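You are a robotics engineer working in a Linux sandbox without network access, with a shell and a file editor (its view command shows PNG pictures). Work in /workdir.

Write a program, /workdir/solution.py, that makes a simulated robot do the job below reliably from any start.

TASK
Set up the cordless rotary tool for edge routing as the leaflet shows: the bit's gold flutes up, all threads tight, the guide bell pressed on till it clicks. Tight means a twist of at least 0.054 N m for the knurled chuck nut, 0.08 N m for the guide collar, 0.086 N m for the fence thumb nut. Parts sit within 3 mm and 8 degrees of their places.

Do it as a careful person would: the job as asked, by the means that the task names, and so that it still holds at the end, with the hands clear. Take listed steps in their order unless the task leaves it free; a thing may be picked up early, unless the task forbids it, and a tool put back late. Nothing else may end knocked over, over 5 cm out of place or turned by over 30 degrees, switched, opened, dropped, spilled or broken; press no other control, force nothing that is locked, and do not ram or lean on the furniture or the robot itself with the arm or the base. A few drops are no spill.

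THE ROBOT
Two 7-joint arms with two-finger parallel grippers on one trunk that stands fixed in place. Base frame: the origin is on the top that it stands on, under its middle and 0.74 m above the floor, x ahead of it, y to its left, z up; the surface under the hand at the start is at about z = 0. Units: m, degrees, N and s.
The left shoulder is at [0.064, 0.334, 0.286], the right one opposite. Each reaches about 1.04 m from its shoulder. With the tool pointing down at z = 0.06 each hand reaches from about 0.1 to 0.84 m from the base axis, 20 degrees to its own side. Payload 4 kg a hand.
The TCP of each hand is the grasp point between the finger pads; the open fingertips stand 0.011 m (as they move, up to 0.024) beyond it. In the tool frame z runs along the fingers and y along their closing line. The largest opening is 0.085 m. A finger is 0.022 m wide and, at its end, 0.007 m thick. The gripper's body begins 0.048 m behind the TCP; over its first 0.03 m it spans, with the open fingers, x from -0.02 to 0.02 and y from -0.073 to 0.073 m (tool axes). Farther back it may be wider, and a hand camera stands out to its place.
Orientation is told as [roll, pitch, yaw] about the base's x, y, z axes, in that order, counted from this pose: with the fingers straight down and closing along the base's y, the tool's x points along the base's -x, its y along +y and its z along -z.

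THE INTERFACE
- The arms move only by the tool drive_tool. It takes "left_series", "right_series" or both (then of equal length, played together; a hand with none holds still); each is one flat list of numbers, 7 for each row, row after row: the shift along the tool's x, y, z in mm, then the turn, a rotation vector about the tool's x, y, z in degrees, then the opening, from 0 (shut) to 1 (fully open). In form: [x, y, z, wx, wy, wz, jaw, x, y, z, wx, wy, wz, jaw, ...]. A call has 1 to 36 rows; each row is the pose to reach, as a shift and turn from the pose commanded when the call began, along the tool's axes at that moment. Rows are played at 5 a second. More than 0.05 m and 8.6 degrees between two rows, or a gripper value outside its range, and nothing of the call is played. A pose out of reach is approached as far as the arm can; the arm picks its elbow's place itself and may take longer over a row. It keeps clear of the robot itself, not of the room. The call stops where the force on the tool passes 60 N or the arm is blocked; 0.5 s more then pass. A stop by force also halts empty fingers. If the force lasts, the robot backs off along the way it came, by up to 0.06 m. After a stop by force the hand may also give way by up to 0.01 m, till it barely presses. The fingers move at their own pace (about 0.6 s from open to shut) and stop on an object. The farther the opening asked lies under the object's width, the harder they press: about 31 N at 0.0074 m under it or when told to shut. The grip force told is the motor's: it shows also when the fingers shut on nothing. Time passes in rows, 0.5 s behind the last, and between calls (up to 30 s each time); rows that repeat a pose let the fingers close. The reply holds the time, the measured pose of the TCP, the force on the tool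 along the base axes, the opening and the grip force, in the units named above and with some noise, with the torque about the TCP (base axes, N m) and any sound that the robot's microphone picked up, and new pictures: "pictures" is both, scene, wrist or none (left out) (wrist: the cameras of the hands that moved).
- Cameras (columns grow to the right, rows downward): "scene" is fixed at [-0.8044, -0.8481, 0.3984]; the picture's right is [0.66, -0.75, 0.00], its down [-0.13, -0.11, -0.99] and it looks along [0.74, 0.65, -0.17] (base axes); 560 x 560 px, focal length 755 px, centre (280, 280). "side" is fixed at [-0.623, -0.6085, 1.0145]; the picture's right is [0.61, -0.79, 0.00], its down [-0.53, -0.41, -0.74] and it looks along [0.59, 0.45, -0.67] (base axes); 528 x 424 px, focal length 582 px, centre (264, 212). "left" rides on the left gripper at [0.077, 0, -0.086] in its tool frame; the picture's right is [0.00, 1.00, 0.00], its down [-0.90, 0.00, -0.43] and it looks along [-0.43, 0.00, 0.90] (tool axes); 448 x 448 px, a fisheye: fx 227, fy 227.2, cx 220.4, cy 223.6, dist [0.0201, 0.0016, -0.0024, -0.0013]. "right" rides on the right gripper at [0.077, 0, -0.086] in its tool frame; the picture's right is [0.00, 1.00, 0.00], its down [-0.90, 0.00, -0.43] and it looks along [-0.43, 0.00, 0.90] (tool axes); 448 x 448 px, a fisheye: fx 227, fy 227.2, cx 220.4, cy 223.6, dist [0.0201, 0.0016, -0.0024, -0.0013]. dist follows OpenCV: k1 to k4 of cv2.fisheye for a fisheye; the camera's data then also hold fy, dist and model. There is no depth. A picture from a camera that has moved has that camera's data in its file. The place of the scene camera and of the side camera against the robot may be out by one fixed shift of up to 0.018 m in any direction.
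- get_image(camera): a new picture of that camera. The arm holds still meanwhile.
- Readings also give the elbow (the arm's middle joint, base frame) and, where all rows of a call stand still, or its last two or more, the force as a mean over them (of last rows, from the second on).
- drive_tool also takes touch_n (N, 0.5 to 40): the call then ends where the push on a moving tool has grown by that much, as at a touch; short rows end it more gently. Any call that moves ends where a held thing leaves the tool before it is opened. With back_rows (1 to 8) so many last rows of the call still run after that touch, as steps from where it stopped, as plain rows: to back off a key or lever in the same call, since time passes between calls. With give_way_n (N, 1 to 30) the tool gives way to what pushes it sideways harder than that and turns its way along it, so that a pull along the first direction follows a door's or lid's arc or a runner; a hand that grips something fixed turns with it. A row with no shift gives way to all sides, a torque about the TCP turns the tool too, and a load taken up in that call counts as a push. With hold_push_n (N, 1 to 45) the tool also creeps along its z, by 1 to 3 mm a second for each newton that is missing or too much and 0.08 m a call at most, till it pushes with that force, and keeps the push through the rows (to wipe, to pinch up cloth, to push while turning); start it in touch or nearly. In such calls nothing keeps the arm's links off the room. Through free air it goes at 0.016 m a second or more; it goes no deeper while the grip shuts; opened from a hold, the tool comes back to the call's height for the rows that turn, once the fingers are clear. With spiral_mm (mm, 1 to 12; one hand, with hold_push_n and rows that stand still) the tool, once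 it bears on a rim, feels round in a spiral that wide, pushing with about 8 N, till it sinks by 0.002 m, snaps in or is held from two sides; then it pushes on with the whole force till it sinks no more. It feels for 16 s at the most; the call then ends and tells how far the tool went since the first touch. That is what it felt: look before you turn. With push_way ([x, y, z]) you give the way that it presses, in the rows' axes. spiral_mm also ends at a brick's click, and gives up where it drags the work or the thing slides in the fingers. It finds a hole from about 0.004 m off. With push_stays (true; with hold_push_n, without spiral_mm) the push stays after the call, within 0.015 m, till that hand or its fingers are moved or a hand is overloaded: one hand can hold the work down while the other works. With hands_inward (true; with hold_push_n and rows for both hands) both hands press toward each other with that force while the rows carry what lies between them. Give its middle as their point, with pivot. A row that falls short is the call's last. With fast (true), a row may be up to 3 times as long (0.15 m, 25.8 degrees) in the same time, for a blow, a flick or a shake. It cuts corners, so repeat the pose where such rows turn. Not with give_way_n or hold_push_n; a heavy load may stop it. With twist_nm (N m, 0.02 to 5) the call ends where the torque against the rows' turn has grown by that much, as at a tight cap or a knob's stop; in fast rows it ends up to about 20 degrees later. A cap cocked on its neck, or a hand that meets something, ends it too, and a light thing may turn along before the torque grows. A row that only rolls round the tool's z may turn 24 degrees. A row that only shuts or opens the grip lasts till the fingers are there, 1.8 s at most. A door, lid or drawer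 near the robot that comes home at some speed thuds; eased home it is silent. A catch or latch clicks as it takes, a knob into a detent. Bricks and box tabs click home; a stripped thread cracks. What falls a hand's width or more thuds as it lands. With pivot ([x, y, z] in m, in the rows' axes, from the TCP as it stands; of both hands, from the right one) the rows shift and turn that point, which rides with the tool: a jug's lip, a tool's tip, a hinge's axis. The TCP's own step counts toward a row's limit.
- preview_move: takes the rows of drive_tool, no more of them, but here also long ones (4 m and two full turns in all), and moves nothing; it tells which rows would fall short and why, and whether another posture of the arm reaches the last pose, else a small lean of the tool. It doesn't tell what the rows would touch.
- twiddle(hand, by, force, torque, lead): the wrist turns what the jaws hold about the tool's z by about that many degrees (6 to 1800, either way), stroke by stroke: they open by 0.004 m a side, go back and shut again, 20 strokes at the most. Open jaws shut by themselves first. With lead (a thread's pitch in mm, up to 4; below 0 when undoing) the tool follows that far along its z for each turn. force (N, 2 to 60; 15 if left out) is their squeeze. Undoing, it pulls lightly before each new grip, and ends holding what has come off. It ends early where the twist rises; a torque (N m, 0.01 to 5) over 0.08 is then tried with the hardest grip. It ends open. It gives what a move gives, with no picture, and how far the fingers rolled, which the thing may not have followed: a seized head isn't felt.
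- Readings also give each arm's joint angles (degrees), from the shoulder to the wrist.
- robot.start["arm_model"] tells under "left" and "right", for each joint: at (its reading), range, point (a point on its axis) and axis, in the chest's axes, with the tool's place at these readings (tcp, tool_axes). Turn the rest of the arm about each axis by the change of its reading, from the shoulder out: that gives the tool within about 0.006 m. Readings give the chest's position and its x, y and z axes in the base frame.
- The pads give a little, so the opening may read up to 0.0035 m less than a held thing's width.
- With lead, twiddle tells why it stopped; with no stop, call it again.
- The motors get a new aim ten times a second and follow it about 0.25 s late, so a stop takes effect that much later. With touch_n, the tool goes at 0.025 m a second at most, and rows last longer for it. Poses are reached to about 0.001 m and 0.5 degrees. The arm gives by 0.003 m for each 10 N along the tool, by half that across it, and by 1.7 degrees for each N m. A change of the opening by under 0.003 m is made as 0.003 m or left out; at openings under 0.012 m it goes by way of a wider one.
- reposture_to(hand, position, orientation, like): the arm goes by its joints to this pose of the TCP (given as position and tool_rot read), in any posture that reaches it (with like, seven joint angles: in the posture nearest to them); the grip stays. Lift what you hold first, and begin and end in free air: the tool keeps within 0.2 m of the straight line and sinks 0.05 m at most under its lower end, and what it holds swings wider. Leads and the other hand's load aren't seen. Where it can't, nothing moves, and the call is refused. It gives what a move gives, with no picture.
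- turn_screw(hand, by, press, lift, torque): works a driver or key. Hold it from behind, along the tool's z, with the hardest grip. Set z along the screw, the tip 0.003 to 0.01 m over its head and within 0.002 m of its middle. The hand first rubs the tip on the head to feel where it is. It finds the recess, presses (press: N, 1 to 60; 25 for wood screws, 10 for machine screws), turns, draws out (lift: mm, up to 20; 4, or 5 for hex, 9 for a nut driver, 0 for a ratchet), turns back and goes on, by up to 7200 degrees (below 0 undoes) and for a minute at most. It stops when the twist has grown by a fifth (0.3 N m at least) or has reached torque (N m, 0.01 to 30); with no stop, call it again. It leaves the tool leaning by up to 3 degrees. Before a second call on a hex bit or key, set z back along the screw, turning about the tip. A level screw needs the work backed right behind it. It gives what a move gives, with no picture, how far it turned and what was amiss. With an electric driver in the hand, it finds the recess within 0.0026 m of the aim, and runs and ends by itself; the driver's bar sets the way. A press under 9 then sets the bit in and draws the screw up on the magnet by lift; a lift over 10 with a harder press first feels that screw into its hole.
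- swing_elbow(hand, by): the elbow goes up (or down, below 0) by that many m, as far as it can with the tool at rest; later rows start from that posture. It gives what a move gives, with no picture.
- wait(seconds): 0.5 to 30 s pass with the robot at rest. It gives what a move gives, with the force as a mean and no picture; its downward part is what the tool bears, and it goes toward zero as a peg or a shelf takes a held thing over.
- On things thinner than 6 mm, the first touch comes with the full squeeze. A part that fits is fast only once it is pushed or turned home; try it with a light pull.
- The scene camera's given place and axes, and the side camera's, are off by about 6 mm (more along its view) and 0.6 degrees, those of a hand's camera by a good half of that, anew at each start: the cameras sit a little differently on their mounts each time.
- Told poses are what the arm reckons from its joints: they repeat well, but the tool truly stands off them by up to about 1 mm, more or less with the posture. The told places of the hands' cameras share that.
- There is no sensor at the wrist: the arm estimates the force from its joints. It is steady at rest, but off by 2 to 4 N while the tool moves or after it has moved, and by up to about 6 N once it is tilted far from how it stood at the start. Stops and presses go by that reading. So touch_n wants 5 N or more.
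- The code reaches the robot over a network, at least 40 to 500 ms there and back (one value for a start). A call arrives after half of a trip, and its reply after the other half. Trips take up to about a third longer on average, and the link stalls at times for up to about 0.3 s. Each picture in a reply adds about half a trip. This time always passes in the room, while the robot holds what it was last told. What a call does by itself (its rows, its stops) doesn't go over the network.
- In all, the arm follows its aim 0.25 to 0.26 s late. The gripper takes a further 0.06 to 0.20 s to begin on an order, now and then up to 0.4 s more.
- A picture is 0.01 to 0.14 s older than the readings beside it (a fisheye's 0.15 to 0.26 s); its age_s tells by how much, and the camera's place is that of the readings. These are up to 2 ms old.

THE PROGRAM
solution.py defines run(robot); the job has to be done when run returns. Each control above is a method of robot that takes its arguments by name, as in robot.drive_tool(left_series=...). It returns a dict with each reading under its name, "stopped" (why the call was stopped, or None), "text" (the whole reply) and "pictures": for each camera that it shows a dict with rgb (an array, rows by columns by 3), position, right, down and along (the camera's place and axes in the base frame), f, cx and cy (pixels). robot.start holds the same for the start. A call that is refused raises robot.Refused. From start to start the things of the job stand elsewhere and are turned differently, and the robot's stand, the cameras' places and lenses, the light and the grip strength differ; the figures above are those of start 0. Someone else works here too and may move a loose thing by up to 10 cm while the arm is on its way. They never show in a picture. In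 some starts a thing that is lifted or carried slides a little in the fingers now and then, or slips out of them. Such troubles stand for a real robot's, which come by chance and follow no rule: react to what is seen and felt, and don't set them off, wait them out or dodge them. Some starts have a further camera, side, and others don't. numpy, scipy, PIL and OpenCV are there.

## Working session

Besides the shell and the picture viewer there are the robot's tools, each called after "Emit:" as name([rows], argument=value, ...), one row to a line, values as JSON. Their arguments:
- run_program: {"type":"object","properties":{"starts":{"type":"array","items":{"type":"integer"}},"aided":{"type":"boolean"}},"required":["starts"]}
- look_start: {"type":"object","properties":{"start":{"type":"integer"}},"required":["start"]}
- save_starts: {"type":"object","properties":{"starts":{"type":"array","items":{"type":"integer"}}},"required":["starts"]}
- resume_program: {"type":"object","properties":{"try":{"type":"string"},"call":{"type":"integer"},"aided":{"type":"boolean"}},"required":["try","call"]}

Start 0 reads:
t: 0.0
left_position: [0.3754, -0.0216, 0.2722]
left_tool_rot: [0.0, 0.0, 0.0]
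left_contact_force: [0.0, 0.0, 0.0]
left_wrist_torque: [0.0, 0.0, 0.0]
left_grip_width: 0.0852
left_grasp_force: 0.1
left_joint angles: [46.0, 24.1, -3.0, 82.3, 1.3, 73.6, 130.9]
left_elbow: [0.1828, 0.2112, 0.6701]
right_position: [0.3423, -0.3067, 0.3695]
right_tool_rot: [0.0, 0.0, 0.0]
right_contact_force: [0.0, 0.0, 0.0]
right_wrist_torque: [0.0, 0.0, 0.0]
right_grip_width: 0.0852
right_grasp_force: 0.0
right_joint angles: [94.2, -21.9, 63.6, 100.4, 19.6, 89.8, 147.6]
right_elbow: [0.08, -0.4811, 0.6781]
chest position: [-0.0001, -0.0002, 0.2858]
chest axes: [[1.0, 0.0004, 0.0], [-0.0004, 1.0, 0.0], [0.0, 0.0, 1.0]]
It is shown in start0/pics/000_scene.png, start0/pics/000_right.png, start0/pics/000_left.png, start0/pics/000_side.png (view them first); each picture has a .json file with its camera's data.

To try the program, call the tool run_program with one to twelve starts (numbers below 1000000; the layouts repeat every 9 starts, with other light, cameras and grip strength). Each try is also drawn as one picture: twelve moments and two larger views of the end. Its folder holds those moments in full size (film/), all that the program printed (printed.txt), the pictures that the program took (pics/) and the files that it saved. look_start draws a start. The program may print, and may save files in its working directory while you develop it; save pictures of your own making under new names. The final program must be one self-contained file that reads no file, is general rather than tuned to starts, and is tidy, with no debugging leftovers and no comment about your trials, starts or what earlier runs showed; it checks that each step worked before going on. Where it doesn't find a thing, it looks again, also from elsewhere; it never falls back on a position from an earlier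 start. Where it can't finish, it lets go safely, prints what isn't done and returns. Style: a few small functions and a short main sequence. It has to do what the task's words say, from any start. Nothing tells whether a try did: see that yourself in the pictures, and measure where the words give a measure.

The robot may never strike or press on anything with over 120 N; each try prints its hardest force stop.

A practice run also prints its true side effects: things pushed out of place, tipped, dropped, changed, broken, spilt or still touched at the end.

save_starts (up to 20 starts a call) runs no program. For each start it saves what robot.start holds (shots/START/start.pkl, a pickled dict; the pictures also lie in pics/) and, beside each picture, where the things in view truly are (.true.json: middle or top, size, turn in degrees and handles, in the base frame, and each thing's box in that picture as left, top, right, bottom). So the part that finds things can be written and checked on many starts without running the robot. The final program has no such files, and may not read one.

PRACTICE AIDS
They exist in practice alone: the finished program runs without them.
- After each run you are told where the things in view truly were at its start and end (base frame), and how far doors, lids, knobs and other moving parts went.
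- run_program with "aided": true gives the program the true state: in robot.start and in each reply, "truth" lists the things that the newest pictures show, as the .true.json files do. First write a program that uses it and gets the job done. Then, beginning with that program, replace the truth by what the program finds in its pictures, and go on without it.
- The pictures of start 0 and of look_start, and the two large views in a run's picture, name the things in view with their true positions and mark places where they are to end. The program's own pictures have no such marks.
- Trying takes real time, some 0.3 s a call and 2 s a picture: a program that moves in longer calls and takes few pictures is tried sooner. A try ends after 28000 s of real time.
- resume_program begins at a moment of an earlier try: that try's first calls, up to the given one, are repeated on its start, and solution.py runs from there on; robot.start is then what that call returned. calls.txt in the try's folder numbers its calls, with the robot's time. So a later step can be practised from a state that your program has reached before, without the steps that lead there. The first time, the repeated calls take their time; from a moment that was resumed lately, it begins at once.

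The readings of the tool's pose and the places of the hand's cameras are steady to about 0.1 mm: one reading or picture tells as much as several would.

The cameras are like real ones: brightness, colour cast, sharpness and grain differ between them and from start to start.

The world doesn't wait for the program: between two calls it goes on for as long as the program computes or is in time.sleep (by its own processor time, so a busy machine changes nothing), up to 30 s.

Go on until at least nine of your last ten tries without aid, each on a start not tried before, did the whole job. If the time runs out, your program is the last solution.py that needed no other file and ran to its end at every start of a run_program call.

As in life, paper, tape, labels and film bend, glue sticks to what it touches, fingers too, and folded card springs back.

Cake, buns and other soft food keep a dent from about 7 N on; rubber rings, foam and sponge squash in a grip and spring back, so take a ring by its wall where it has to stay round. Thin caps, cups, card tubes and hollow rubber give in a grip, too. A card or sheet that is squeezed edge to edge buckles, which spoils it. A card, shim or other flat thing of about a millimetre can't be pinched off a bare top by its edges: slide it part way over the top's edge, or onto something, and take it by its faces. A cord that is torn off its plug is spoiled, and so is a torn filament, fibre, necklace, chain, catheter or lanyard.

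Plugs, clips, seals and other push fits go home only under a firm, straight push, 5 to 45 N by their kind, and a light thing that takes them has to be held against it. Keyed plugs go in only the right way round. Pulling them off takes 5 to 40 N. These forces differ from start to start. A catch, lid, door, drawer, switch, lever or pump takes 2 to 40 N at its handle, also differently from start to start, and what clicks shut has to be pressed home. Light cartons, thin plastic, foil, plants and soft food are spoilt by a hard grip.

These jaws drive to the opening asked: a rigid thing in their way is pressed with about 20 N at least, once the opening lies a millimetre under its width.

```bash
cd /workdir; ls -laR . | head -50; cat start0/pics/*.json; nproc; free -g; python3 -V
```

```text
.:
total 16
drwxr-xr-x  4 agent agent 4096 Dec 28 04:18 .
drwxr-xr-x 22 root  root  4096 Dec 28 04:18 ..
drwxr-xr-x  2 agent agent 4096 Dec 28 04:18 pics
drwxr-xr-x  3 agent agent 4096 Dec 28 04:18 start0

./pics:
total 8
drwxr-xr-x 2 agent agent 4096 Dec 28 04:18 .
drwxr-xr-x 4 agent agent 4096 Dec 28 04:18 ..

./start0:
total 12
drwxr-xr-x 3 agent agent 4096 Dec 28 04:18 .
drwxr-xr-x 4 agent agent 4096 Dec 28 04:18 ..
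drwxr-xr-x 2 agent agent 4096 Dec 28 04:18 pics

./start0/pics:
total 1448
drwxr-xr-x 2 agent agent   4096 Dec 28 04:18 .
drwxr-xr-x 3 agent agent   4096 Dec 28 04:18 ..
-rw-r--r-- 1 agent agent    270 Jan  1  1970 000_left.json
-rw-r--r-- 1 agent agent 328693 Jan  1  1970 000_left.png
-rw-r--r-- 1 agent agent    275 Jan  1  1970 000_right.json
-rw-r--r-- 1 agent agent 279454 Jan  1  1970 000_right.png
-rw-r--r-- 1 agent agent    200 Jan  1  1970 000_scene.json
-rw-r--r-- 1 agent agent 504191 Jan  1  1970 000_scene.png
-rw-r--r-- 1 agent agent    197 Jan  1  1970 000_side.json
-rw-r--r-- 1 agent agent 331901 Jan  1  1970 000_side.png
{"position": [0.2988, -0.0213, 0.3586], "right": [-0.0007, 1.0, -0.0004], "down": [0.9033, 0.0009, 0.429], "along": [0.429, -0.0, -0.9033], "f": 227.0, "cx": 220.4, "cy": 223.6, "fy": 227.2, "dist": [0.0201, 0.0016, -0.0024, -0.0013], "model": "fisheye", "age_s": 0.218}{"position": [0.2652, -0.3068, 0.4557], "right": [-0.0004, 1.0, -0.0007], "down": [0.9034, 0.0007, 0.4288], "along": [0.4288, -0.0004, -0.9034], "f": 227.0, "cx": 220.4, "cy": 223.6, "fy": 227.2, "dist": [0.0201, 0.0016, -0.0024, -0.0013], "model": "fisheye", "age_s": 0.242}{"position": [-0.8044, -0.8481, 0.3984], "right": [0.6617, -0.7497, 0.0], "down": [-0.1258, -0.1111, -0.9858], "along": [0.7391, 0.6523, -0.1678], "f": 754.6, "cx": 280.0, "cy": 280.0, "age_s": 0.104}{"position": [-0.623, -0.6085, 1.0145], "right": [0.6089, -0.7932, 0.0], "down": [-0.5346, -0.4104, -0.7388], "along": [0.586, 0.4498, -0.674], "f": 582.5, "cx": 264.0, "cy": 212.0, "age_s": 0.123}2
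               total        used        free      shared  buff/cache   available
Mem:               3           0           3           0           0           3
Swap:              0           0           0
Python 3.13.15
```

View /workdir/start0/pics/000_scene.png

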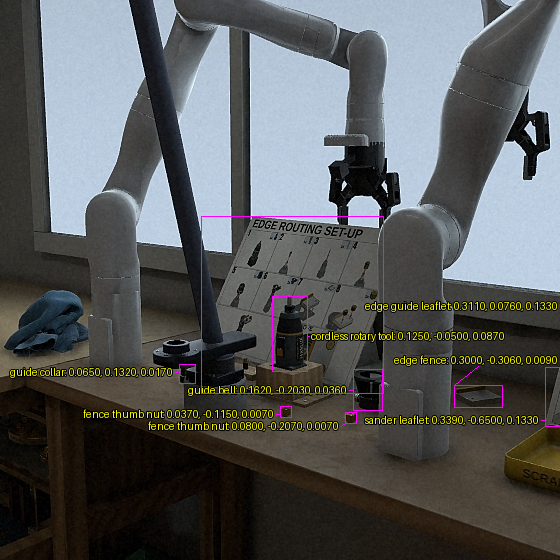

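View /workdir/start0/pics/000_right.png

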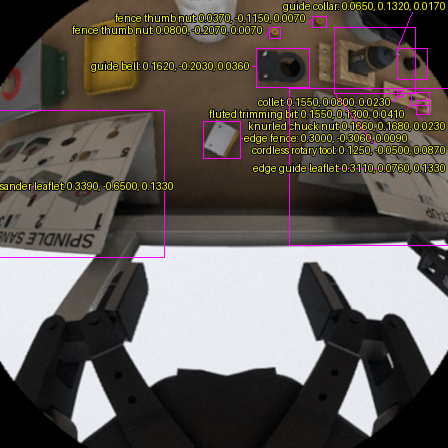

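View /workdir/start0/pics/000_left.png

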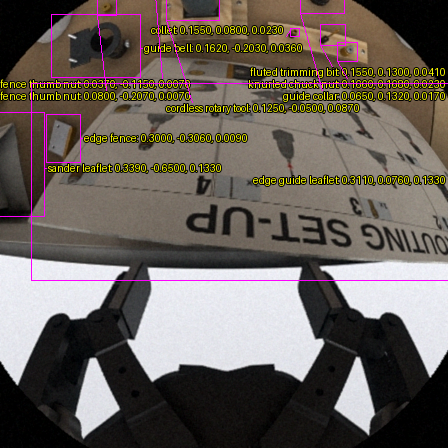

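View /workdir/start0/pics/000_side.png

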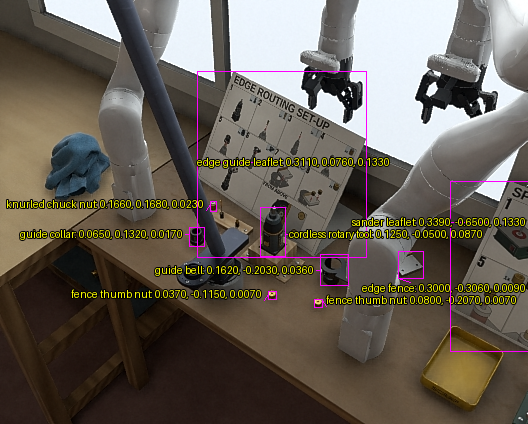

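Emit:
save_starts(starts=[0,1,2,3,4,5,6,7,8,9,10,11,12,13,14,15,16,17])

```text
shots/0: start.pkl, pics/000_scene.true.json, pics/000_right.true.json, pics/000_left.true.json, pics/000_side.true.json
shots/1: start.pkl, pics/000_scene.true.json, pics/000_right.true.json, pics/000_left.true.json, pics/000_side.true.json
shots/2: start.pkl, pics/000_scene.true.json, pics/000_right.true.json, pics/000_left.true.json, pics/000_side.true.json
shots/3: start.pkl, pics/000_scene.true.json, pics/000_right.true.json, pics/000_left.true.json, pics/000_side.true.json
shots/4: start.pkl, pics/000_scene.true.json, pics/000_right.true.json, pics/000_left.true.json, pics/000_side.true.json
shots/5: start.pkl, pics/000_scene.true.json, pics/000_right.true.json, pics/000_left.true.json, pics/000_side.true.json
shots/6: start.pkl, pics/000_scene.true.json, pics/000_right.true.json, pics/000_left.true.json, pics/000_side.true.json
shots/7: start.pkl, pics/000_scene.true.json, pics/000_right.true.json, pics/000_left.true.json, pics/000_side.true.json
shots/8: start.pkl, pics/000_scene.true.json, pics/000_right.true.json, pics/000_left.true.json, pics/000_side.true.json
shots/9: start.pkl, pics/000_scene.true.json, pics/000_right.true.json, pics/000_left.true.json, pics/000_side.true.json
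shots/10: start.pkl, pics/000_scene.true.json, pics/000_right.true.json, pics/000_left.true.json, pics/000_side.true.json
shots/11: start.pkl, pics/000_scene.true.json, pics/000_right.true.json, pics/000_left.true.json, pics/000_side.true.json
shots/12: start.pkl, pics/000_scene.true.json, pics/000_right.true.json, pics/000_left.true.json, pics/000_side.true.json
shots/13: start.pkl, pics/000_scene.true.json, pics/000_right.true.json, pics/000_left.true.json, pics/000_side.true.json
shots/14: start.pkl, pics/000_scene.true.json, pics/000_right.true.json, pics/000_left.true.json, pics/000_side.true.json
shots/15: start.pkl, pics/000_scene.true.json, pics/000_right.true.json, pics/000_left.true.json, pics/000_side.true.json
shots/16: start.pkl, pics/000_scene.true.json, pics/000_right.true.json, pics/000_left.true.json, pics/000_side.true.json
shots/17: start.pkl, pics/000_scene.true.json, pics/000_right.true.json, pics/000_left.true.json, pics/000_side.true.json
```

```bash
cd /workdir; ls -R shots/0; cat shots/0/pics/*.true.json; python3 -c "
import pickle
d=pickle.load(open('shots/0/start.pkl','rb'))
for k,v in d.items():
    if k!='pictures': print(k,v)
    else:
        for c,p in v.items(): print(c,{a:(b if a!='rgb' else b.shape) for a,b in p.items()})
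"; pip list 2>/dev/null
```

```text
shots/0:
pics
start.pkl

shots/0/pics:
000_left.json
000_left.png
000_left.true.json
000_right.json
000_right.png
000_right.true.json
000_scene.json
000_scene.png
000_scene.true.json
000_side.json
000_side.png
000_side.true.json
{"time_s": 0.0, "things": [{"name": "collet", "centre": [0.155, 0.08, 0.023], "size": [0.007, 0.007, 0.02], "yaw": -90.0, "tilt": 0, "foot_top_z": [0.013, 0.033], "box": [290, 28, 299, 36]}, {"name": "fluted trimming bit", "centre": [0.155, 0.13, 0.041], "size": [0.003, 0.003, 0.058], "yaw": -90.0, "tilt": 0, "foot_top_z": [0.012, 0.07], "box": [320, 24, 345, 45]}, {"name": "edge fence", "centre": [0.3, -0.306, 0.009], "size": [0.048, 0.058, 0.017], "yaw": -117.0, "tilt": 0, "foot_top_z": [0.0, 0.017], "box": [46, 114, 80, 162]}, {"name": "knurled chuck nut", "centre": [0.166, 0.168, 0.023], "size": [0.015, 0.015, 0.022], "yaw": -89.0, "tilt": 0, "foot_top_z": [0.012, 0.034], "box": [337, 42, 357, 61]}, {"name": "guide collar", "centre": [0.065, 0.132, 0.017], "size": [0.033, 0.034, 0.033], "yaw": -57.0, "tilt": 0, "foot_top_z": [0.0, 0.033], "box": [300, -23, 344, 13]}, {"name": "guide bell", "centre": [0.162, -0.203, 0.036], "size": [0.085, 0.058, 0.072], "yaw": -87.0, "tilt": 0, "foot_top_z": [0.0, 0.072], "box": [51, 14, 140, 77]}, {"name": "fence thumb nut", "centre": [0.037, -0.115, 0.007], "size": [0.016, 0.016, 0.014], "yaw": -107.0, "tilt": 0, "foot_top_z": [0.0, 0.014], "box": [154, -30, 170, -18]}, {"name": "fence thumb nut", "centre": [0.08, -0.207, 0.007], "size": [0.016, 0.016, 0.014], "yaw": -65.0, "tilt": 0, "foot_top_z": [0.0, 0.014], "box": [97, -1, 116, 15]}, {"name": "edge guide leaflet", "centre": [0.311, 0.076, 0.133], "size": [0.42, 0.193, 0.265], "yaw": -97.0, "tilt": 0, "foot_top_z": [0.0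, 0.265], "box": [31, 83, 481, 280]}, {"name": "cordless rotary tool", "centre": [0.125, -0.05, 0.087], "size": [0.046, 0.046, 0.161], "yaw": -90.0, "tilt": 0, "foot_top_z": [0.006, 0.167], "box": [166, -39, 219, 20]}, {"name": "sander leaflet", "centre": [0.339, -0.65, 0.133], "size": [0.42, 0.193, 0.265], "yaw": -90.0, "tilt": 0, "foot_top_z": [0.0, 0.265], "box": [-42, 112, 44, 216]}]}{"time_s": 0.0, "things": [{"name": "collet", "centre": [0.155, 0.08, 0.023], "size": [0.007, 0.007, 0.02], "yaw": -90.0, "tilt": 0, "foot_top_z": [0.013, 0.033], "box": [397, 90, 403, 96]}, {"name": "fluted trimming bit", "centre": [0.155, 0.13, 0.041], "size": [0.003, 0.003, 0.058], "yaw": -90.0, "tilt": 0, "foot_top_z": [0.012, 0.07], "box": [411, 92, 429, 105]}, {"name": "edge fence", "centre": [0.3, -0.306, 0.009], "size": [0.048, 0.058, 0.017], "yaw": -117.0, "tilt": 0, "foot_top_z": [0.0, 0.017], "box": [203, 121, 240, 158]}, {"name": "knurled chuck nut", "centre": [0.166, 0.168, 0.023], "size": [0.015, 0.015, 0.022], "yaw": -89.0, "tilt": 0, "foot_top_z": [0.012, 0.034], "box": [416, 100, 429, 114]}, {"name": "guide collar", "centre": [0.065, 0.132, 0.017], "size": [0.033, 0.034, 0.033], "yaw": -57.0, "tilt": 0, "foot_top_z": [0.0, 0.033], "box": [397, 48, 427, 79]}, {"name": "guide bell", "centre": [0.162, -0.203, 0.036], "size": [0.085, 0.058, 0.072], "yaw": -87.0, "tilt": 0, "foot_top_z": [0.0, 0.072], "box": [256, 48, 309, 87]}, {"name": "fence thumb nut", "centre": [0.037, -0.115, 0.007], "size": [0.016, 0.016, 0.014], "yaw": -107.0, "tilt": 0, "foot_top_z": [0.0, 0.014], "box": [312, 16, 326, 27]}, {"name": "fence thumb nut", "centre": [0.08, -0.207, 0.007], "size": [0.016, 0.016, 0.014], "yaw": -65.0, "tilt": 0, "foot_top_z": [0.0, 0.014], "box": [269, 27, 280, 38]}, {"name":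 "edge guide leaflet", "centre": [0.311, 0.076, 0.133], "size": [0.42, 0.193, 0.265], "yaw": -97.0, "tilt": 0, "foot_top_z": [0.0, 0.265], "box": [289, 88, 483, 245]}, {"name": "cordless rotary tool", "centre": [0.125, -0.05, 0.087], "size": [0.046, 0.046, 0.161], "yaw": -90.0, "tilt": 0, "foot_top_z": [0.006, 0.167], "box": [334, 27, 415, 93]}, {"name": "sander leaflet", "centre": [0.339, -0.65, 0.133], "size": [0.42, 0.193, 0.265], "yaw": -90.0, "tilt": 0, "foot_top_z": [0.0, 0.265], "box": [-42, 110, 164, 257]}]}{"time_s": 0.0, "things": [{"name": "collet", "centre": [0.155, 0.08, 0.023], "size": [0.007, 0.007, 0.02], "yaw": -90.0, "tilt": 0, "foot_top_z": [0.013, 0.033]}, {"name": "fluted trimming bit", "centre": [0.155, 0.13, 0.041], "size": [0.003, 0.003, 0.058], "yaw": -90.0, "tilt": 0, "foot_top_z": [0.012, 0.07]}, {"name": "edge fence", "centre": [0.3, -0.306, 0.009], "size": [0.048, 0.058, 0.017], "yaw": -117.0, "tilt": 0, "foot_top_z": [0.0, 0.017], "box": [454, 385, 502, 407]}, {"name": "knurled chuck nut", "centre": [0.166, 0.168, 0.023], "size": [0.015, 0.015, 0.022], "yaw": -89.0, "tilt": 0, "foot_top_z": [0.012, 0.034]}, {"name": "guide collar", "centre": [0.065, 0.132, 0.017], "size": [0.033, 0.034, 0.033], "yaw": -57.0, "tilt": 0, "foot_top_z": [0.0, 0.033], "box": [179, 364, 195, 383]}, {"name": "guide bell", "centre": [0.162, -0.203, 0.036], "size": [0.085, 0.058, 0.072], "yaw": -87.0, "tilt": 0, "foot_top_z": [0.0, 0.072], "box": [353, 369, 382, 410]}, {"name": "fence thumb nut", "centre": [0.037, -0.115, 0.007], "size": [0.016, 0.016, 0.014], "yaw": -107.0, "tilt": 0, "foot_top_z": [0.0, 0.014], "box": [280, 406, 291, 417]}, {"name": "fence thumb nut", "centre": [0.08, -0.207, 0.007], "size": [0.016, 0.016, 0.014], "yaw": -65.0, "tilt": 0, "foot_top_z":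 [0.0, 0.014], "box": [345, 412, 356, 423]}, {"name": "edge guide leaflet", "centre": [0.311, 0.076, 0.133], "size": [0.42, 0.193, 0.265], "yaw": -97.0, "tilt": 0, "foot_top_z": [0.0, 0.265], "box": [201, 216, 383, 393]}, {"name": "cordless rotary tool", "centre": [0.125, -0.05, 0.087], "size": [0.046, 0.046, 0.161], "yaw": -90.0, "tilt": 0, "foot_top_z": [0.006, 0.167], "box": [272, 296, 307, 371]}, {"name": "sander leaflet", "centre": [0.339, -0.65, 0.133], "size": [0.42, 0.193, 0.265], "yaw": -90.0, "tilt": 0, "foot_top_z": [0.0, 0.265], "box": [545, 367, 560, 426]}]}{"time_s": 0.0, "things": [{"name": "collet", "centre": [0.155, 0.08, 0.023], "size": [0.007, 0.007, 0.02], "yaw": -90.0, "tilt": 0, "foot_top_z": [0.013, 0.033]}, {"name": "fluted trimming bit", "centre": [0.155, 0.13, 0.041], "size": [0.003, 0.003, 0.058], "yaw": -90.0, "tilt": 0, "foot_top_z": [0.012, 0.07]}, {"name": "edge fence", "centre": [0.3, -0.306, 0.009], "size": [0.048, 0.058, 0.017], "yaw": -117.0, "tilt": 0, "foot_top_z": [0.0, 0.017], "box": [398, 251, 423, 278]}, {"name": "knurled chuck nut", "centre": [0.166, 0.168, 0.023], "size": [0.015, 0.015, 0.022], "yaw": -89.0, "tilt": 0, "foot_top_z": [0.012, 0.034], "box": [210, 201, 216, 211]}, {"name": "guide collar", "centre": [0.065, 0.132, 0.017], "size": [0.033, 0.034, 0.033], "yaw": -57.0, "tilt": 0, "foot_top_z": [0.0, 0.033], "box": [189, 227, 204, 246]}, {"name": "guide bell", "centre": [0.162, -0.203, 0.036], "size": [0.085, 0.058, 0.072], "yaw": -87.0, "tilt": 0, "foot_top_z": [0.0, 0.072], "box": [320, 254, 348, 285]}, {"name": "fence thumb nut", "centre": [0.037, -0.115, 0.007], "size": [0.016, 0.016, 0.014], "yaw": -107.0, "tilt": 0, "foot_top_z": [0.0, 0.014], "box": [268, 291, 276, 299]}, {"name": "fence thumb nut", "centre": [0.08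, -0.207, 0.007], "size": [0.016, 0.016, 0.014], "yaw": -65.0, "tilt": 0, "foot_top_z": [0.0, 0.014], "box": [314, 299, 322, 307]}, {"name": "edge guide leaflet", "centre": [0.311, 0.076, 0.133], "size": [0.42, 0.193, 0.265], "yaw": -97.0, "tilt": 0, "foot_top_z": [0.0, 0.265], "box": [197, 71, 366, 257]}, {"name": "cordless rotary tool", "centre": [0.125, -0.05, 0.087], "size": [0.046, 0.046, 0.161], "yaw": -90.0, "tilt": 0, "foot_top_z": [0.006, 0.167], "box": [260, 207, 285, 256]}, {"name": "sander leaflet", "centre": [0.339, -0.65, 0.133], "size": [0.42, 0.193, 0.265], "yaw": -90.0, "tilt": 0, "foot_top_z": [0.0, 0.265], "box": [450, 181, 528, 351]}]}stopped None
text t: 0.0
left_position: [0.3754, -0.0216, 0.2722]
left_tool_rot: [0.0, 0.0, 0.0]
left_contact_force: [0.0, 0.0, 0.0]
left_wrist_torque: [0.0, 0.0, 0.0]
left_grip_width: 0.0852
left_grasp_force: 0.1
left_joint angles: [46.0, 24.1, -3.0, 82.3, 1.3, 73.6, 130.9]
left_elbow: [0.1828, 0.2112, 0.6701]
right_position: [0.3423, -0.3067, 0.3695]
right_tool_rot: [0.0, 0.0, 0.0]
right_contact_force: [0.0, 0.0, 0.0]
right_wrist_torque: [0.0, 0.0, 0.0]
right_grip_width: 0.0852
right_grasp_force: 0.0
right_joint angles: [94.2, -21.9, 63.6, 100.4, 19.6, 89.8, 147.6]
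right_elbow: [0.08, -0.4811, 0.6781]
chest position: [-0.0001, -0.0002, 0.2858]
chest axes: [[1.0, 0.0004, 0.0], [-0.0004, 1.0, 0.0], [0.0, 0.0, 1.0]]
t 0.0
left_position [0.3754, -0.0216, 0.2722]
left_tool_rot [0.0, 0.0, 0.0]
left_contact_force [0.0, 0.0, 0.0]
left_wrist_torque [0.0, 0.0, 0.0]
left_grip_width 0.0852
left_grasp_force 0.1
left_joint angles [46.0, 24.1, -3.0, 82.3, 1.3, 73.6, 130.9]
left_elbow [0.1828, 0.2112, 0.6701]
right_position [0.3423, -0.3067, 0.3695]
right_tool_rot [0.0, 0.0, 0.0]
right_contact_force [0.0, 0.0, 0.0]
right_wrist_torque [0.0, 0.0, 0.0]
right_grip_width 0.0852
right_grasp_force 0.0
right_joint angles [94.2, -21.9, 63.6, 100.4, 19.6, 89.8, 147.6]
right_elbow [0.08, -0.4811, 0.6781]
chest position [-0.0001, -0.0002, 0.2858]
chest axes [[1.0, 0.0004, 0.0], [-0.0004, 1.0, 0.0], [0.0, 0.0, 1.0]]
scene {'position': array([-0.8044, -0.8481,  0.3984]), 'right': array([ 0.6617, -0.7497,  0.    ]), 'down': array([-0.1258, -0.1111, -0.9858]), 'along': array([ 0.7391,  0.6523, -0.1678]), 'f': 754.6, 'cx': 280.0, 'cy': 280.0, 'age_s': 0.104, 'rgb': (560, 560, 3)}
right {'position': array([ 0.2652, -0.3068,  0.4557]), 'right': array([-4.e-04,  1.e+00, -7.e-04]), 'down': array([9.034e-01, 7.000e-04, 4.288e-01]), 'along': array([ 4.288e-01, -4.000e-04, -9.034e-01]), 'f': 227.0, 'cx': 220.4, 'cy': 223.6, 'fy': 227.2, 'dist': array([ 0.0201,  0.0016, -0.0024, -0.0013]), 'model': 'fisheye', 'age_s': 0.242, 'rgb': (448, 448, 3)}
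left {'position': array([ 0.2988, -0.0213,  0.3586]), 'right': array([-7.e-04,  1.e+00, -4.e-04]), 'down': array([9.033e-01, 9.000e-04, 4.290e-01]), 'along': array([ 0.429 , -0.    , -0.9033]), 'f': 227.0, 'cx': 220.4, 'cy': 223.6, 'fy': 227.2, 'dist': array([ 0.0201,  0.0016, -0.0024, -0.0013]), 'model': 'fisheye', 'age_s': 0.218, 'rgb': (448, 448, 3)}
side {'position': array([-0.623 , -0.6085,  1.0145]), 'right': array([ 0.6089, -0.7932,  0.    ]), 'down': array([-0.5346, -0.4104, -0.7388]), 'along': array([ 0.586 ,  0.4498, -0.674 ]), 'f': 582.5, 'cx': 264.0, 'cy': 212.0, 'age_s': 0.123, 'rgb': (424, 528, 3)}
arm_model {'left': {'at': [45.96, 24.06, -2.98, 82.34, 1.25, 73.63, 130.94], 'range': [[-175.0, 175.0], [-126.0, 126.0], [-175.0, 175.0], [2.0, 145.0], [-175.0, 175.0], [-117.0, 117.0], [-175.0, 175.0]], 'point': [[0.06, 0.33, -0.1283], [0.0639, 0.3337, 0.0], [0.1281, 0.2765, 0.1921], [0.1829, 0.2107, 0.3844], [0.3092, 0.0554, 0.3258], [0.3757, -0.0215, 0.2959], [0.3755, -0.0216, 0.1285]], 'axis': [[0.0, 0.0, -1.0], [0.7189, 0.6951, 0.0], [0.2834, -0.2931, 0.9131], [0.751, 0.66, -0.0212], [0.6289, -0.7246, -0.2818], [0.7552, 0.6555, -0.0002], [-0.0001, -0.0002, -1.0]], 'slides': [False, False, False, False, False, False, False], 'tcp': [0.3755, -0.0216, -0.0136], 'tool_axes': [[-1.0, -0.0003, 0.0001], [-0.0003, 1.0, -0.0002], [-0.0001, -0.0002, -1.0]]}, 'right': {'at': [94.22, -21.92, 63.63, 100.39, 19.57, 89.78, 147.58], 'range': [[-175.0, 175.0], [-126.0, 126.0], [-175.0, 175.0], [2.0, 145.0], [-175.0, 175.0], [-117.0, 117.0], [-175.0, 175.0]], 'point': [[0.06, -0.33, -0.1283], [0.0654, -0.3296, 0.0], [0.0775, -0.4075, 0.1952], [0.0801, -0.4807, 0.3925], [0.2528, -0.3639, 0.3938], [0.3421, -0.307, 0.3933], [0.342, -0.3069, 0.2258]], 'axis': [[0.0, 0.0, 1.0], [-0.9973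, -0.0736, 0.0], [-0.0275, 0.3723, -0.9277], [-0.5041, 0.7962, 0.3345], [-0.8441, -0.5362, 0.0042], [-0.5362, 0.8441, -0.0004], [0.0001, 0.0005, 1.0]], 'slides': [False, False, False, False, False, False, False], 'tcp': [0.342, -0.307, 0.0838], 'tool_axes': [[-1.0, 0.0, 0.0001], [0.0, 1.0, -0.0005], [-0.0001, -0.0005, -1.0]]}}
```

```bash
cd /workdir; mkdir -p dev; cat > dev/lay.py <<'E'
import pickle,json,glob,numpy as np,cv2
for s in range(18):
    d=pickle.load(open(f'shots/{s}/start.pkl','rb'))
    T={}
    for f in glob.glob(f'shots/{s}/pics/*.true.json'):
        for t in json.load(open(f))['things']:
            T[(t['name'],tuple(t['centre']))]=t
    print('==',s,list(d['pictures']),d['left_position'],d['right_position'],d['left_tool_rot'],d['right_tool_rot'],d.get('chest position'), d['arm_model']['left']['point'][0], d['arm_model']['right']['point'][0])
    if s<10:
      for k in sorted(T):
        t=T[k];print('   ',t['name'],t['centre'],t['size'],t['yaw'],t['tilt'],t['foot_top_z'])
E
python3 dev/lay.py
```

```text
== 0 ['scene', 'right', 'left', 'side'] [0.3754, -0.0216, 0.2722] [0.3423, -0.3067, 0.3695] [0.0, 0.0, 0.0] [0.0, 0.0, 0.0] [-0.0001, -0.0002, 0.2858] [0.06, 0.33, -0.1283] [0.06, -0.33, -0.1283]
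    collet [0.155, 0.08, 0.023] [0.007, 0.007, 0.02] -90.0 0 [0.013, 0.033]
    cordless rotary tool [0.125, -0.05, 0.087] [0.046, 0.046, 0.161] -90.0 0 [0.006, 0.167]
    edge fence [0.3, -0.306, 0.009] [0.048, 0.058, 0.017] -117.0 0 [0.0, 0.017]
    edge guide leaflet [0.311, 0.076, 0.133] [0.42, 0.193, 0.265] -97.0 0 [0.0, 0.265]
    fence thumb nut [0.037, -0.115, 0.007] [0.016, 0.016, 0.014] -107.0 0 [0.0, 0.014]
    fence thumb nut [0.08, -0.207, 0.007] [0.016, 0.016, 0.014] -65.0 0 [0.0, 0.014]
    fluted trimming bit [0.155, 0.13, 0.041] [0.003, 0.003, 0.058] -90.0 0 [0.012, 0.07]
    guide bell [0.162, -0.203, 0.036] [0.085, 0.058, 0.072] -87.0 0 [0.0, 0.072]
    guide collar [0.065, 0.132, 0.017] [0.033, 0.034, 0.033] -57.0 0 [0.0, 0.033]
    knurled chuck nut [0.166, 0.168, 0.023] [0.015, 0.015, 0.022] -89.0 0 [0.012, 0.034]
    sander leaflet [0.339, -0.65, 0.133] [0.42, 0.193, 0.265] -90.0 0 [0.0, 0.265]
== 1 ['scene', 'right', 'left', 'side'] [0.3764, -0.0063, 0.3263] [0.3544, -0.2938, 0.3449] [0.1, 0.0, 0.1] [0.3, 0.0, -0.1] [0.0, -0.0001, 0.2859] [0.06, 0.33, -0.1283] [0.06, -0.33, -0.1283]
    collet [0.155, 0.08, 0.023] [0.007, 0.007, 0.02] -90.0 0 [0.013, 0.033]
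    cordless rotary tool [0.125, -0.05, 0.087] [0.046, 0.046, 0.161] -90.0 0 [0.006, 0.167]
    edge fence [0.268, -0.243, 0.009] [0.048, 0.058, 0.017] -59.0 0 [0.0, 0.017]
    edge guide leaflet [0.341, 0.105, 0.133] [0.42, 0.193, 0.265] -88.0 0 [0.0, 0.265]
    fence thumb nut [0.027, -0.14, 0.007] [0.016, 0.016, 0.014] -103.0 0 [0.0, 0.014]
    fence thumb nut [0.081, -0.196, 0.007] [0.016, 0.016, 0.014] -103.0 0 [0.0, 0.014]
    fluted trimming bit [0.155, 0.13, 0.041] [0.003, 0.003, 0.058] -90.0 0 [0.012, 0.07]
    guide bell [0.17, -0.224, 0.036] [0.085, 0.058, 0.072] -68.0 0 [0.0, 0.072]
    guide collar [0.079, 0.12, 0.017] [0.033, 0.034, 0.033] -119.0 0 [0.0, 0.033]
    knurled chuck nut [0.163, 0.188, 0.023] [0.015, 0.015, 0.022] -95.0 0 [0.012, 0.034]
    sander leaflet [0.339, -0.65, 0.133] [0.42, 0.193, 0.265] -90.0 0 [0.0, 0.265]
== 2 ['scene', 'right', 'left', 'side'] [0.374, -0.0359, 0.3536] [0.3428, -0.421, 0.384] [0.0, 0.0, 0.0] [0.0, 0.1, 0.0] [-0.0, -0.0001, 0.2858] [0.06, 0.33, -0.1283] [0.06, -0.33, -0.1283]
    collet [0.155, 0.08, 0.023] [0.007, 0.007, 0.02] -90.0 0 [0.013, 0.033]
    cordless rotary tool [0.125, -0.05, 0.087] [0.046, 0.046, 0.161] -90.0 0 [0.006, 0.167]
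    edge fence [0.26, -0.335, 0.009] [0.048, 0.058, 0.017] -70.0 0 [0.0, 0.017]
    edge guide leaflet [0.301, 0.15, 0.133] [0.42, 0.193, 0.265] -93.0 0 [0.0, 0.265]
    fence thumb nut [-0.03, -0.251, 0.007] [0.016, 0.016, 0.014] -72.0 0 [0.0, 0.014]
    fence thumb nut [0.129, -0.213, 0.007] [0.016, 0.016, 0.014] -98.0 0 [0.0, 0.014]
    fluted trimming bit [0.155, 0.13, 0.041] [0.003, 0.003, 0.058] -90.0 0 [0.012, 0.07]
    guide bell [0.272, -0.203, 0.036] [0.085, 0.058, 0.072] -94.0 0 [0.0, 0.072]
    guide collar [0.029, 0.106, 0.017] [0.033, 0.034, 0.033] -91.0 0 [0.0, 0.033]
    knurled chuck nut [0.153, 0.165, 0.023] [0.015, 0.015, 0.022] -100.0 0 [0.012, 0.034]
    sander leaflet [0.339, -0.65, 0.133] [0.42, 0.193, 0.265] -90.0 0 [0.0, 0.265]
== 3 ['scene', 'right', 'left', 'side'] [0.3757, -0.0193, 0.2954] [0.3608, -0.5127, 0.3387] [0.0, 0.0, 0.0] [0.0, 0.0, 0.1] [0.0001, 0.0001, 0.2858] [0.06, 0.33, -0.1283] [0.06, -0.33, -0.1283]
    collet [0.155, 0.08, 0.023] [0.007, 0.007, 0.02] -90.0 0 [0.013, 0.033]
    cordless rotary tool [0.125, -0.05, 0.087] [0.046, 0.046, 0.161] -90.0 0 [0.006, 0.167]
    edge fence [0.266, -0.3, 0.009] [0.048, 0.058, 0.017] -76.0 0 [0.0, 0.017]
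    edge guide leaflet [0.295, 0.155, 0.133] [0.42, 0.193, 0.265] -91.0 0 [0.0, 0.265]
    fence thumb nut [-0.011, -0.187, 0.007] [0.016, 0.016, 0.014] -78.0 0 [0.0, 0.014]
    fence thumb nut [0.058, -0.206, 0.007] [0.016, 0.016, 0.014] -110.0 0 [0.0, 0.014]
    fluted trimming bit [0.155, 0.13, 0.041] [0.003, 0.003, 0.058] -90.0 0 [0.012, 0.07]
    guide bell [0.132, -0.179, 0.036] [0.085, 0.058, 0.072] -94.0 0 [0.0, 0.072]
    guide collar [0.064, 0.118, 0.017] [0.033, 0.034, 0.033] -86.0 0 [0.0, 0.033]
    knurled chuck nut [0.161, 0.157, 0.023] [0.015, 0.015, 0.022] -94.0 0 [0.012, 0.034]
    sander leaflet [0.339, -0.65, 0.133] [0.42, 0.193, 0.265] -90.0 0 [0.0, 0.265]
    scrap tray [0.115, -0.52, 0.015] [0.11, 0.15, 0.03] -90.0 0 [0.0, 0.03]
    worn sanding sleeve [0.125, -0.74, 0.117] [0.036, 0.036, 0.059] -90.0 0 [0.087, 0.146]
== 4 ['scene', 'right', 'left', 'side'] [0.3677, 0.0797, 0.4021] [0.3823, -0.2544, 0.3492] [0.0, 0.0, 0.0] [0.0, 0.0, 0.1] [0.0001, 0.0, 0.2857] [0.06, 0.33, -0.1283] [0.06, -0.33, -0.1283]
    collet [0.155, 0.13, 0.023] [0.007, 0.007, 0.02] -90.0 0 [0.013, 0.033]
    cordless rotary tool [0.125, 0.0, 0.087] [0.046, 0.046, 0.161] -90.0 0 [0.006, 0.167]
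    edge fence [0.256, -0.209, 0.009] [0.048, 0.058, 0.017] -95.0 0 [0.0, 0.017]
    edge guide leaflet [0.333, 0.119, 0.133] [0.42, 0.193, 0.265] -91.0 0 [0.0, 0.265]
    fence thumb nut [0.008, -0.13, 0.007] [0.016, 0.016, 0.014] -104.0 0 [0.0, 0.014]
    fence thumb nut [0.014, -0.088, 0.007] [0.016, 0.016, 0.014] -81.0 0 [0.0, 0.014]
    fluted trimming bit [0.155, 0.18, 0.041] [0.003, 0.003, 0.058] -90.0 0 [0.012, 0.07]
    guide bell [0.15, -0.155, 0.036] [0.085, 0.058, 0.072] -111.0 0 [0.0, 0.072]
    guide collar [0.034, 0.123, 0.017] [0.033, 0.034, 0.033] -96.0 0 [0.0, 0.033]
    knurled chuck nut [0.141, 0.235, 0.023] [0.015, 0.015, 0.022] -90.0 0 [0.012, 0.034]
    sander leaflet [0.339, -0.6, 0.133] [0.42, 0.193, 0.265] -90.0 0 [0.0, 0.265]
== 5 ['scene', 'right', 'left', 'side'] [0.3762, -0.0044, 0.3592] [0.3286, -0.3219, 0.2963] [0.0, 0.0, 0.0] [0.0, -0.1, 0.0] [-0.0001, 0.0, 0.2857] [0.06, 0.33, -0.1283] [0.06, -0.33, -0.1283]
    collet [0.155, 0.08, 0.023] [0.007, 0.007, 0.02] -90.0 0 [0.013, 0.033]
    cordless rotary tool [0.125, -0.05, 0.087] [0.046, 0.046, 0.161] -90.0 0 [0.006, 0.167]
    edge fence [0.228, -0.331, 0.009] [0.048, 0.058, 0.017] -72.0 0 [0.0, 0.017]
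    edge guide leaflet [0.307, 0.139, 0.133] [0.42, 0.193, 0.265] -85.0 0 [0.0, 0.265]
    fence thumb nut [0.012, -0.135, 0.007] [0.016, 0.016, 0.014] -110.0 0 [0.0, 0.014]
    fence thumb nut [0.05, -0.111, 0.007] [0.016, 0.016, 0.014] -95.0 0 [0.0, 0.014]
    fluted trimming bit [0.155, 0.13, 0.041] [0.003, 0.003, 0.058] -90.0 0 [0.012, 0.07]
    guide bell [0.211, -0.179, 0.036] [0.085, 0.058, 0.072] -99.0 0 [0.0, 0.072]
    guide collar [0.087, 0.149, 0.017] [0.033, 0.034, 0.033] -114.0 0 [0.0, 0.033]
    knurled chuck nut [0.165, 0.177, 0.023] [0.015, 0.015, 0.022] -88.0 0 [0.012, 0.034]
    sander leaflet [0.339, -0.65, 0.133] [0.42, 0.193, 0.265] -90.0 0 [0.0, 0.265]
    scrap tray [0.115, -0.52, 0.015] [0.11, 0.15, 0.03] -90.0 0 [0.0, 0.03]
== 6 ['scene', 'right', 'left', 'side'] [0.3756, -0.0213, 0.3791] [0.2861, -0.3602, 0.3217] [0.1, 0.0, 0.1] [0.0, 0.0, 0.1] [0.0001, 0.0001, 0.286] [0.06, 0.33, -0.1283] [0.06, -0.33, -0.1283]
    collet [0.155, 0.08, 0.023] [0.007, 0.007, 0.02] -90.0 0 [0.013, 0.033]
    cordless rotary tool [0.125, -0.05, 0.087] [0.046, 0.046, 0.161] -90.0 0 [0.006, 0.167]
    edge fence [0.16, -0.338, 0.009] [0.048, 0.058, 0.017] -104.0 0 [0.0, 0.017]
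    edge guide leaflet [0.311, 0.096, 0.133] [0.42, 0.193, 0.265] -86.0 0 [0.0, 0.265]
    fence thumb nut [-0.045, -0.201, 0.007] [0.016, 0.016, 0.014] -107.0 0 [0.0, 0.014]
    fence thumb nut [0.088, -0.151, 0.007] [0.016, 0.016, 0.014] -123.0 0 [0.0, 0.014]
    fluted trimming bit [0.155, 0.13, 0.041] [0.003, 0.003, 0.058] -90.0 0 [0.012, 0.07]
    guide bell [0.227, -0.228, 0.036] [0.085, 0.058, 0.072] -114.0 0 [0.0, 0.072]
    guide collar [0.01, 0.093, 0.017] [0.033, 0.034, 0.033] -102.0 0 [0.0, 0.033]
    knurled chuck nut [0.164, 0.19, 0.023] [0.015, 0.015, 0.022] -85.0 0 [0.012, 0.034]
    sander leaflet [0.339, -0.65, 0.133] [0.42, 0.193, 0.265] -90.0 0 [0.0, 0.265]
    scrap tray [0.115, -0.52, 0.015] [0.11, 0.15, 0.03] -90.0 0 [0.0, 0.03]
== 7 ['scene', 'right', 'left', 'side'] [0.3761, -0.0067, 0.3554] [0.2953, -0.3521, 0.3299] [0.0, 0.0, 0.0] [0.1, 0.1, 0.0] [-0.0001, 0.0, 0.2857] [0.06, 0.33, -0.1283] [0.06, -0.33, -0.1283]
    collet [0.155, 0.08, 0.023] [0.007, 0.007, 0.02] -90.0 0 [0.013, 0.033]
    cordless rotary tool [0.125, -0.05, 0.087] [0.046, 0.046, 0.161] -90.0 0 [0.006, 0.167]
    edge fence [0.29, -0.298, 0.009] [0.048, 0.058, 0.017] -112.0 0 [0.0, 0.017]
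    edge guide leaflet [0.313, 0.086, 0.133] [0.42, 0.193, 0.265] -82.0 0 [0.0, 0.265]
    fence thumb nut [0.024, -0.252, 0.007] [0.016, 0.016, 0.014] -70.0 0 [0.0, 0.014]
    fence thumb nut [0.058, -0.183, 0.007] [0.016, 0.016, 0.014] -91.0 0 [0.0, 0.014]
    fluted trimming bit [0.155, 0.13, 0.041] [0.003, 0.003, 0.058] -90.0 0 [0.012, 0.07]
    guide bell [0.173, -0.202, 0.036] [0.085, 0.058, 0.072] -92.0 0 [0.0, 0.072]
    guide collar [0.091, 0.151, 0.017] [0.033, 0.034, 0.033] -86.0 0 [0.0, 0.033]
    knurled chuck nut [0.164, 0.167, 0.023] [0.015, 0.015, 0.022] -89.0 0 [0.012, 0.034]
    sander leaflet [0.339, -0.65, 0.133] [0.42, 0.193, 0.265] -90.0 0 [0.0, 0.265]
    scrap tray [0.115, -0.52, 0.015] [0.11, 0.15, 0.03] -90.0 0 [0.0, 0.03]
== 8 ['scene', 'right', 'left', 'side'] [0.374, 0.0416, 0.3119] [0.3516, -0.2966, 0.4023] [0.0, 0.0, 0.1] [-0.1, -0.1, 0.1] [-0.0001, 0.0, 0.2857] [0.06, 0.33, -0.1283] [0.06, -0.33, -0.1283]
    collet [0.155, 0.08, 0.023] [0.007, 0.007, 0.02] -90.0 0 [0.013, 0.033]
    cordless rotary tool [0.125, -0.05, 0.087] [0.046, 0.046, 0.161] -90.0 0 [0.006, 0.167]
    edge fence [0.28, -0.203, 0.009] [0.048, 0.058, 0.017] -76.0 0 [0.0, 0.017]
    edge guide leaflet [0.303, 0.159, 0.133] [0.42, 0.193, 0.265] -96.0 0 [0.0, 0.265]
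    fence thumb nut [-0.025, -0.122, 0.007] [0.016, 0.016, 0.014] -112.0 0 [0.0, 0.014]
    fence thumb nut [0.093, -0.186, 0.007] [0.016, 0.016, 0.014] -108.0 0 [0.0, 0.014]
    fluted trimming bit [0.155, 0.13, 0.041] [0.003, 0.003, 0.058] -90.0 0 [0.012, 0.07]
    guide bell [0.178, -0.221, 0.036] [0.085, 0.058, 0.072] -92.0 0 [0.0, 0.072]
    guide collar [0.055, 0.103, 0.017] [0.033, 0.034, 0.033] -70.0 0 [0.0, 0.033]
    knurled chuck nut [0.148, 0.156, 0.023] [0.015, 0.015, 0.022] -91.0 0 [0.012, 0.034]
== 9 ['scene', 'right', 'left', 'side'] [0.3756, -0.0095, 0.3227] [0.3594, -0.4078, 0.347] [0.0, 0.0, 0.1] [0.0, 0.0, 0.0] [-0.0, -0.0001, 0.2861] [0.06, 0.33, -0.1283] [0.06, -0.33, -0.1283]
    collet [0.155, 0.08, 0.023] [0.007, 0.007, 0.02] -90.0 0 [0.013, 0.033]
    cordless rotary tool [0.125, -0.05, 0.087] [0.046, 0.046, 0.161] -90.0 0 [0.006, 0.167]
    edge fence [0.3, -0.306, 0.009] [0.048, 0.058, 0.017] -117.0 0 [0.0, 0.017]
    edge guide leaflet [0.311, 0.076, 0.133] [0.42, 0.193, 0.265] -97.0 0 [0.0, 0.265]
    fence thumb nut [0.037, -0.115, 0.007] [0.016, 0.016, 0.014] -107.0 0 [0.0, 0.014]
    fence thumb nut [0.08, -0.207, 0.007] [0.016, 0.016, 0.014] -65.0 0 [0.0, 0.014]
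    fluted trimming bit [0.155, 0.13, 0.041] [0.003, 0.003, 0.058] -90.0 0 [0.012, 0.07]
    guide bell [0.162, -0.203, 0.036] [0.085, 0.058, 0.072] -87.0 0 [0.0, 0.072]
    guide collar [0.065, 0.132, 0.017] [0.033, 0.034, 0.033] -57.0 0 [0.0, 0.033]
    knurled chuck nut [0.166, 0.168, 0.023] [0.015, 0.015, 0.022] -89.0 0 [0.012, 0.034]
    sander leaflet [0.339, -0.65, 0.133] [0.42, 0.193, 0.265] -90.0 0 [0.0, 0.265]
    scrap tray [0.115, -0.52, 0.015] [0.11, 0.15, 0.03] -90.0 0 [0.0, 0.03]
== 10 ['scene', 'right', 'left', 'side'] [0.3754, 0.0296, 0.3826] [0.3257, -0.3258, 0.3632] [0.1, 0.0, 0.0] [0.0, -0.1, 0.0] [0.0001, 0.0, 0.2857] [0.06, 0.33, -0.1283] [0.06, -0.33, -0.1283]
== 11 ['scene', 'right', 'left', 'side'] [0.3764, -0.0031, 0.3852] [0.357, -0.4869, 0.3952] [0.0, 0.0, 0.1] [0.0, -0.1, 0.0] [-0.0, -0.0001, 0.2858] [0.06, 0.33, -0.1283] [0.06, -0.33, -0.1283]
== 12 ['scene', 'right', 'left', 'side'] [0.3732, -0.0447, 0.3026] [0.2774, -0.3668, 0.3025] [0.1, 0.1, 0.0] [0.0, 0.0, 0.1] [-0.0001, 0.0, 0.2859] [0.06, 0.33, -0.1283] [0.06, -0.33, -0.1283]
== 13 ['scene', 'right', 'left', 'side'] [0.3627, 0.0991, 0.3981] [0.3733, -0.2684, 0.3762] [0.0, 0.0, 0.0] [0.0, -0.1, 0.1] [-0.0001, -0.0001, 0.2861] [0.06, 0.33, -0.1283] [0.06, -0.33, -0.1283]
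== 14 ['scene', 'right', 'left', 'side'] [0.3753, -0.025, 0.3695] [0.3049, -0.344, 0.3289] [-0.1, 0.0, 0.0] [0.0, 0.1, 0.0] [0.0002, 0.0, 0.2858] [0.06, 0.33, -0.1283] [0.06, -0.33, -0.1283]
== 15 ['scene', 'right', 'left', 'side'] [0.3747, -0.0305, 0.3357] [0.2922, -0.3554, 0.3128] [0.0, 0.0, 0.0] [0.0, 0.0, 0.0] [-0.0, -0.0, 0.2857] [0.06, 0.33, -0.1283] [0.06, -0.33, -0.1283]
== 16 ['scene', 'right', 'left', 'side'] [0.375, -0.0325, 0.4827] [0.3619, -0.4051, 0.3349] [-0.1, -0.1, 0.1] [0.0, 0.0, 0.1] [0.0001, 0.0001, 0.2859] [0.06, 0.33, -0.1283] [0.06, -0.33, -0.1283]
== 17 ['scene', 'right', 'left', 'side'] [0.3746, 0.0331, 0.3179] [0.3228, -0.327, 0.4022] [0.0, 0.0, -0.1] [0.0, 0.0, 0.0] [0.0001, 0.0001, 0.2857] [0.06, 0.33, -0.1283] [0.06, -0.33, -0.1283]
```

```bash
cd /workdir; cat > dev/mont.py <<'E'
import pickle,numpy as np,cv2
for cam in ['scene','left','right']:
    ims=[]
    for s in range(9):
        d=pickle.load(open(f'shots/{s}/start.pkl','rb'))
        im=d['pictures'][cam]['rgb'][:,:,::-1].copy()
        im=cv2.resize(im,(520,520))
        cv2.putText(im,str(s),(10,30),0,1,(0,0,255),2)
        ims.append(im)
    cv2.imwrite(f'dev/m_{cam}.png',np.vstack([np.hstack(ims[i*3:i*3+3]) for i in range(3)]))
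E
python3 dev/mont.py
```

```text
(no output)
```

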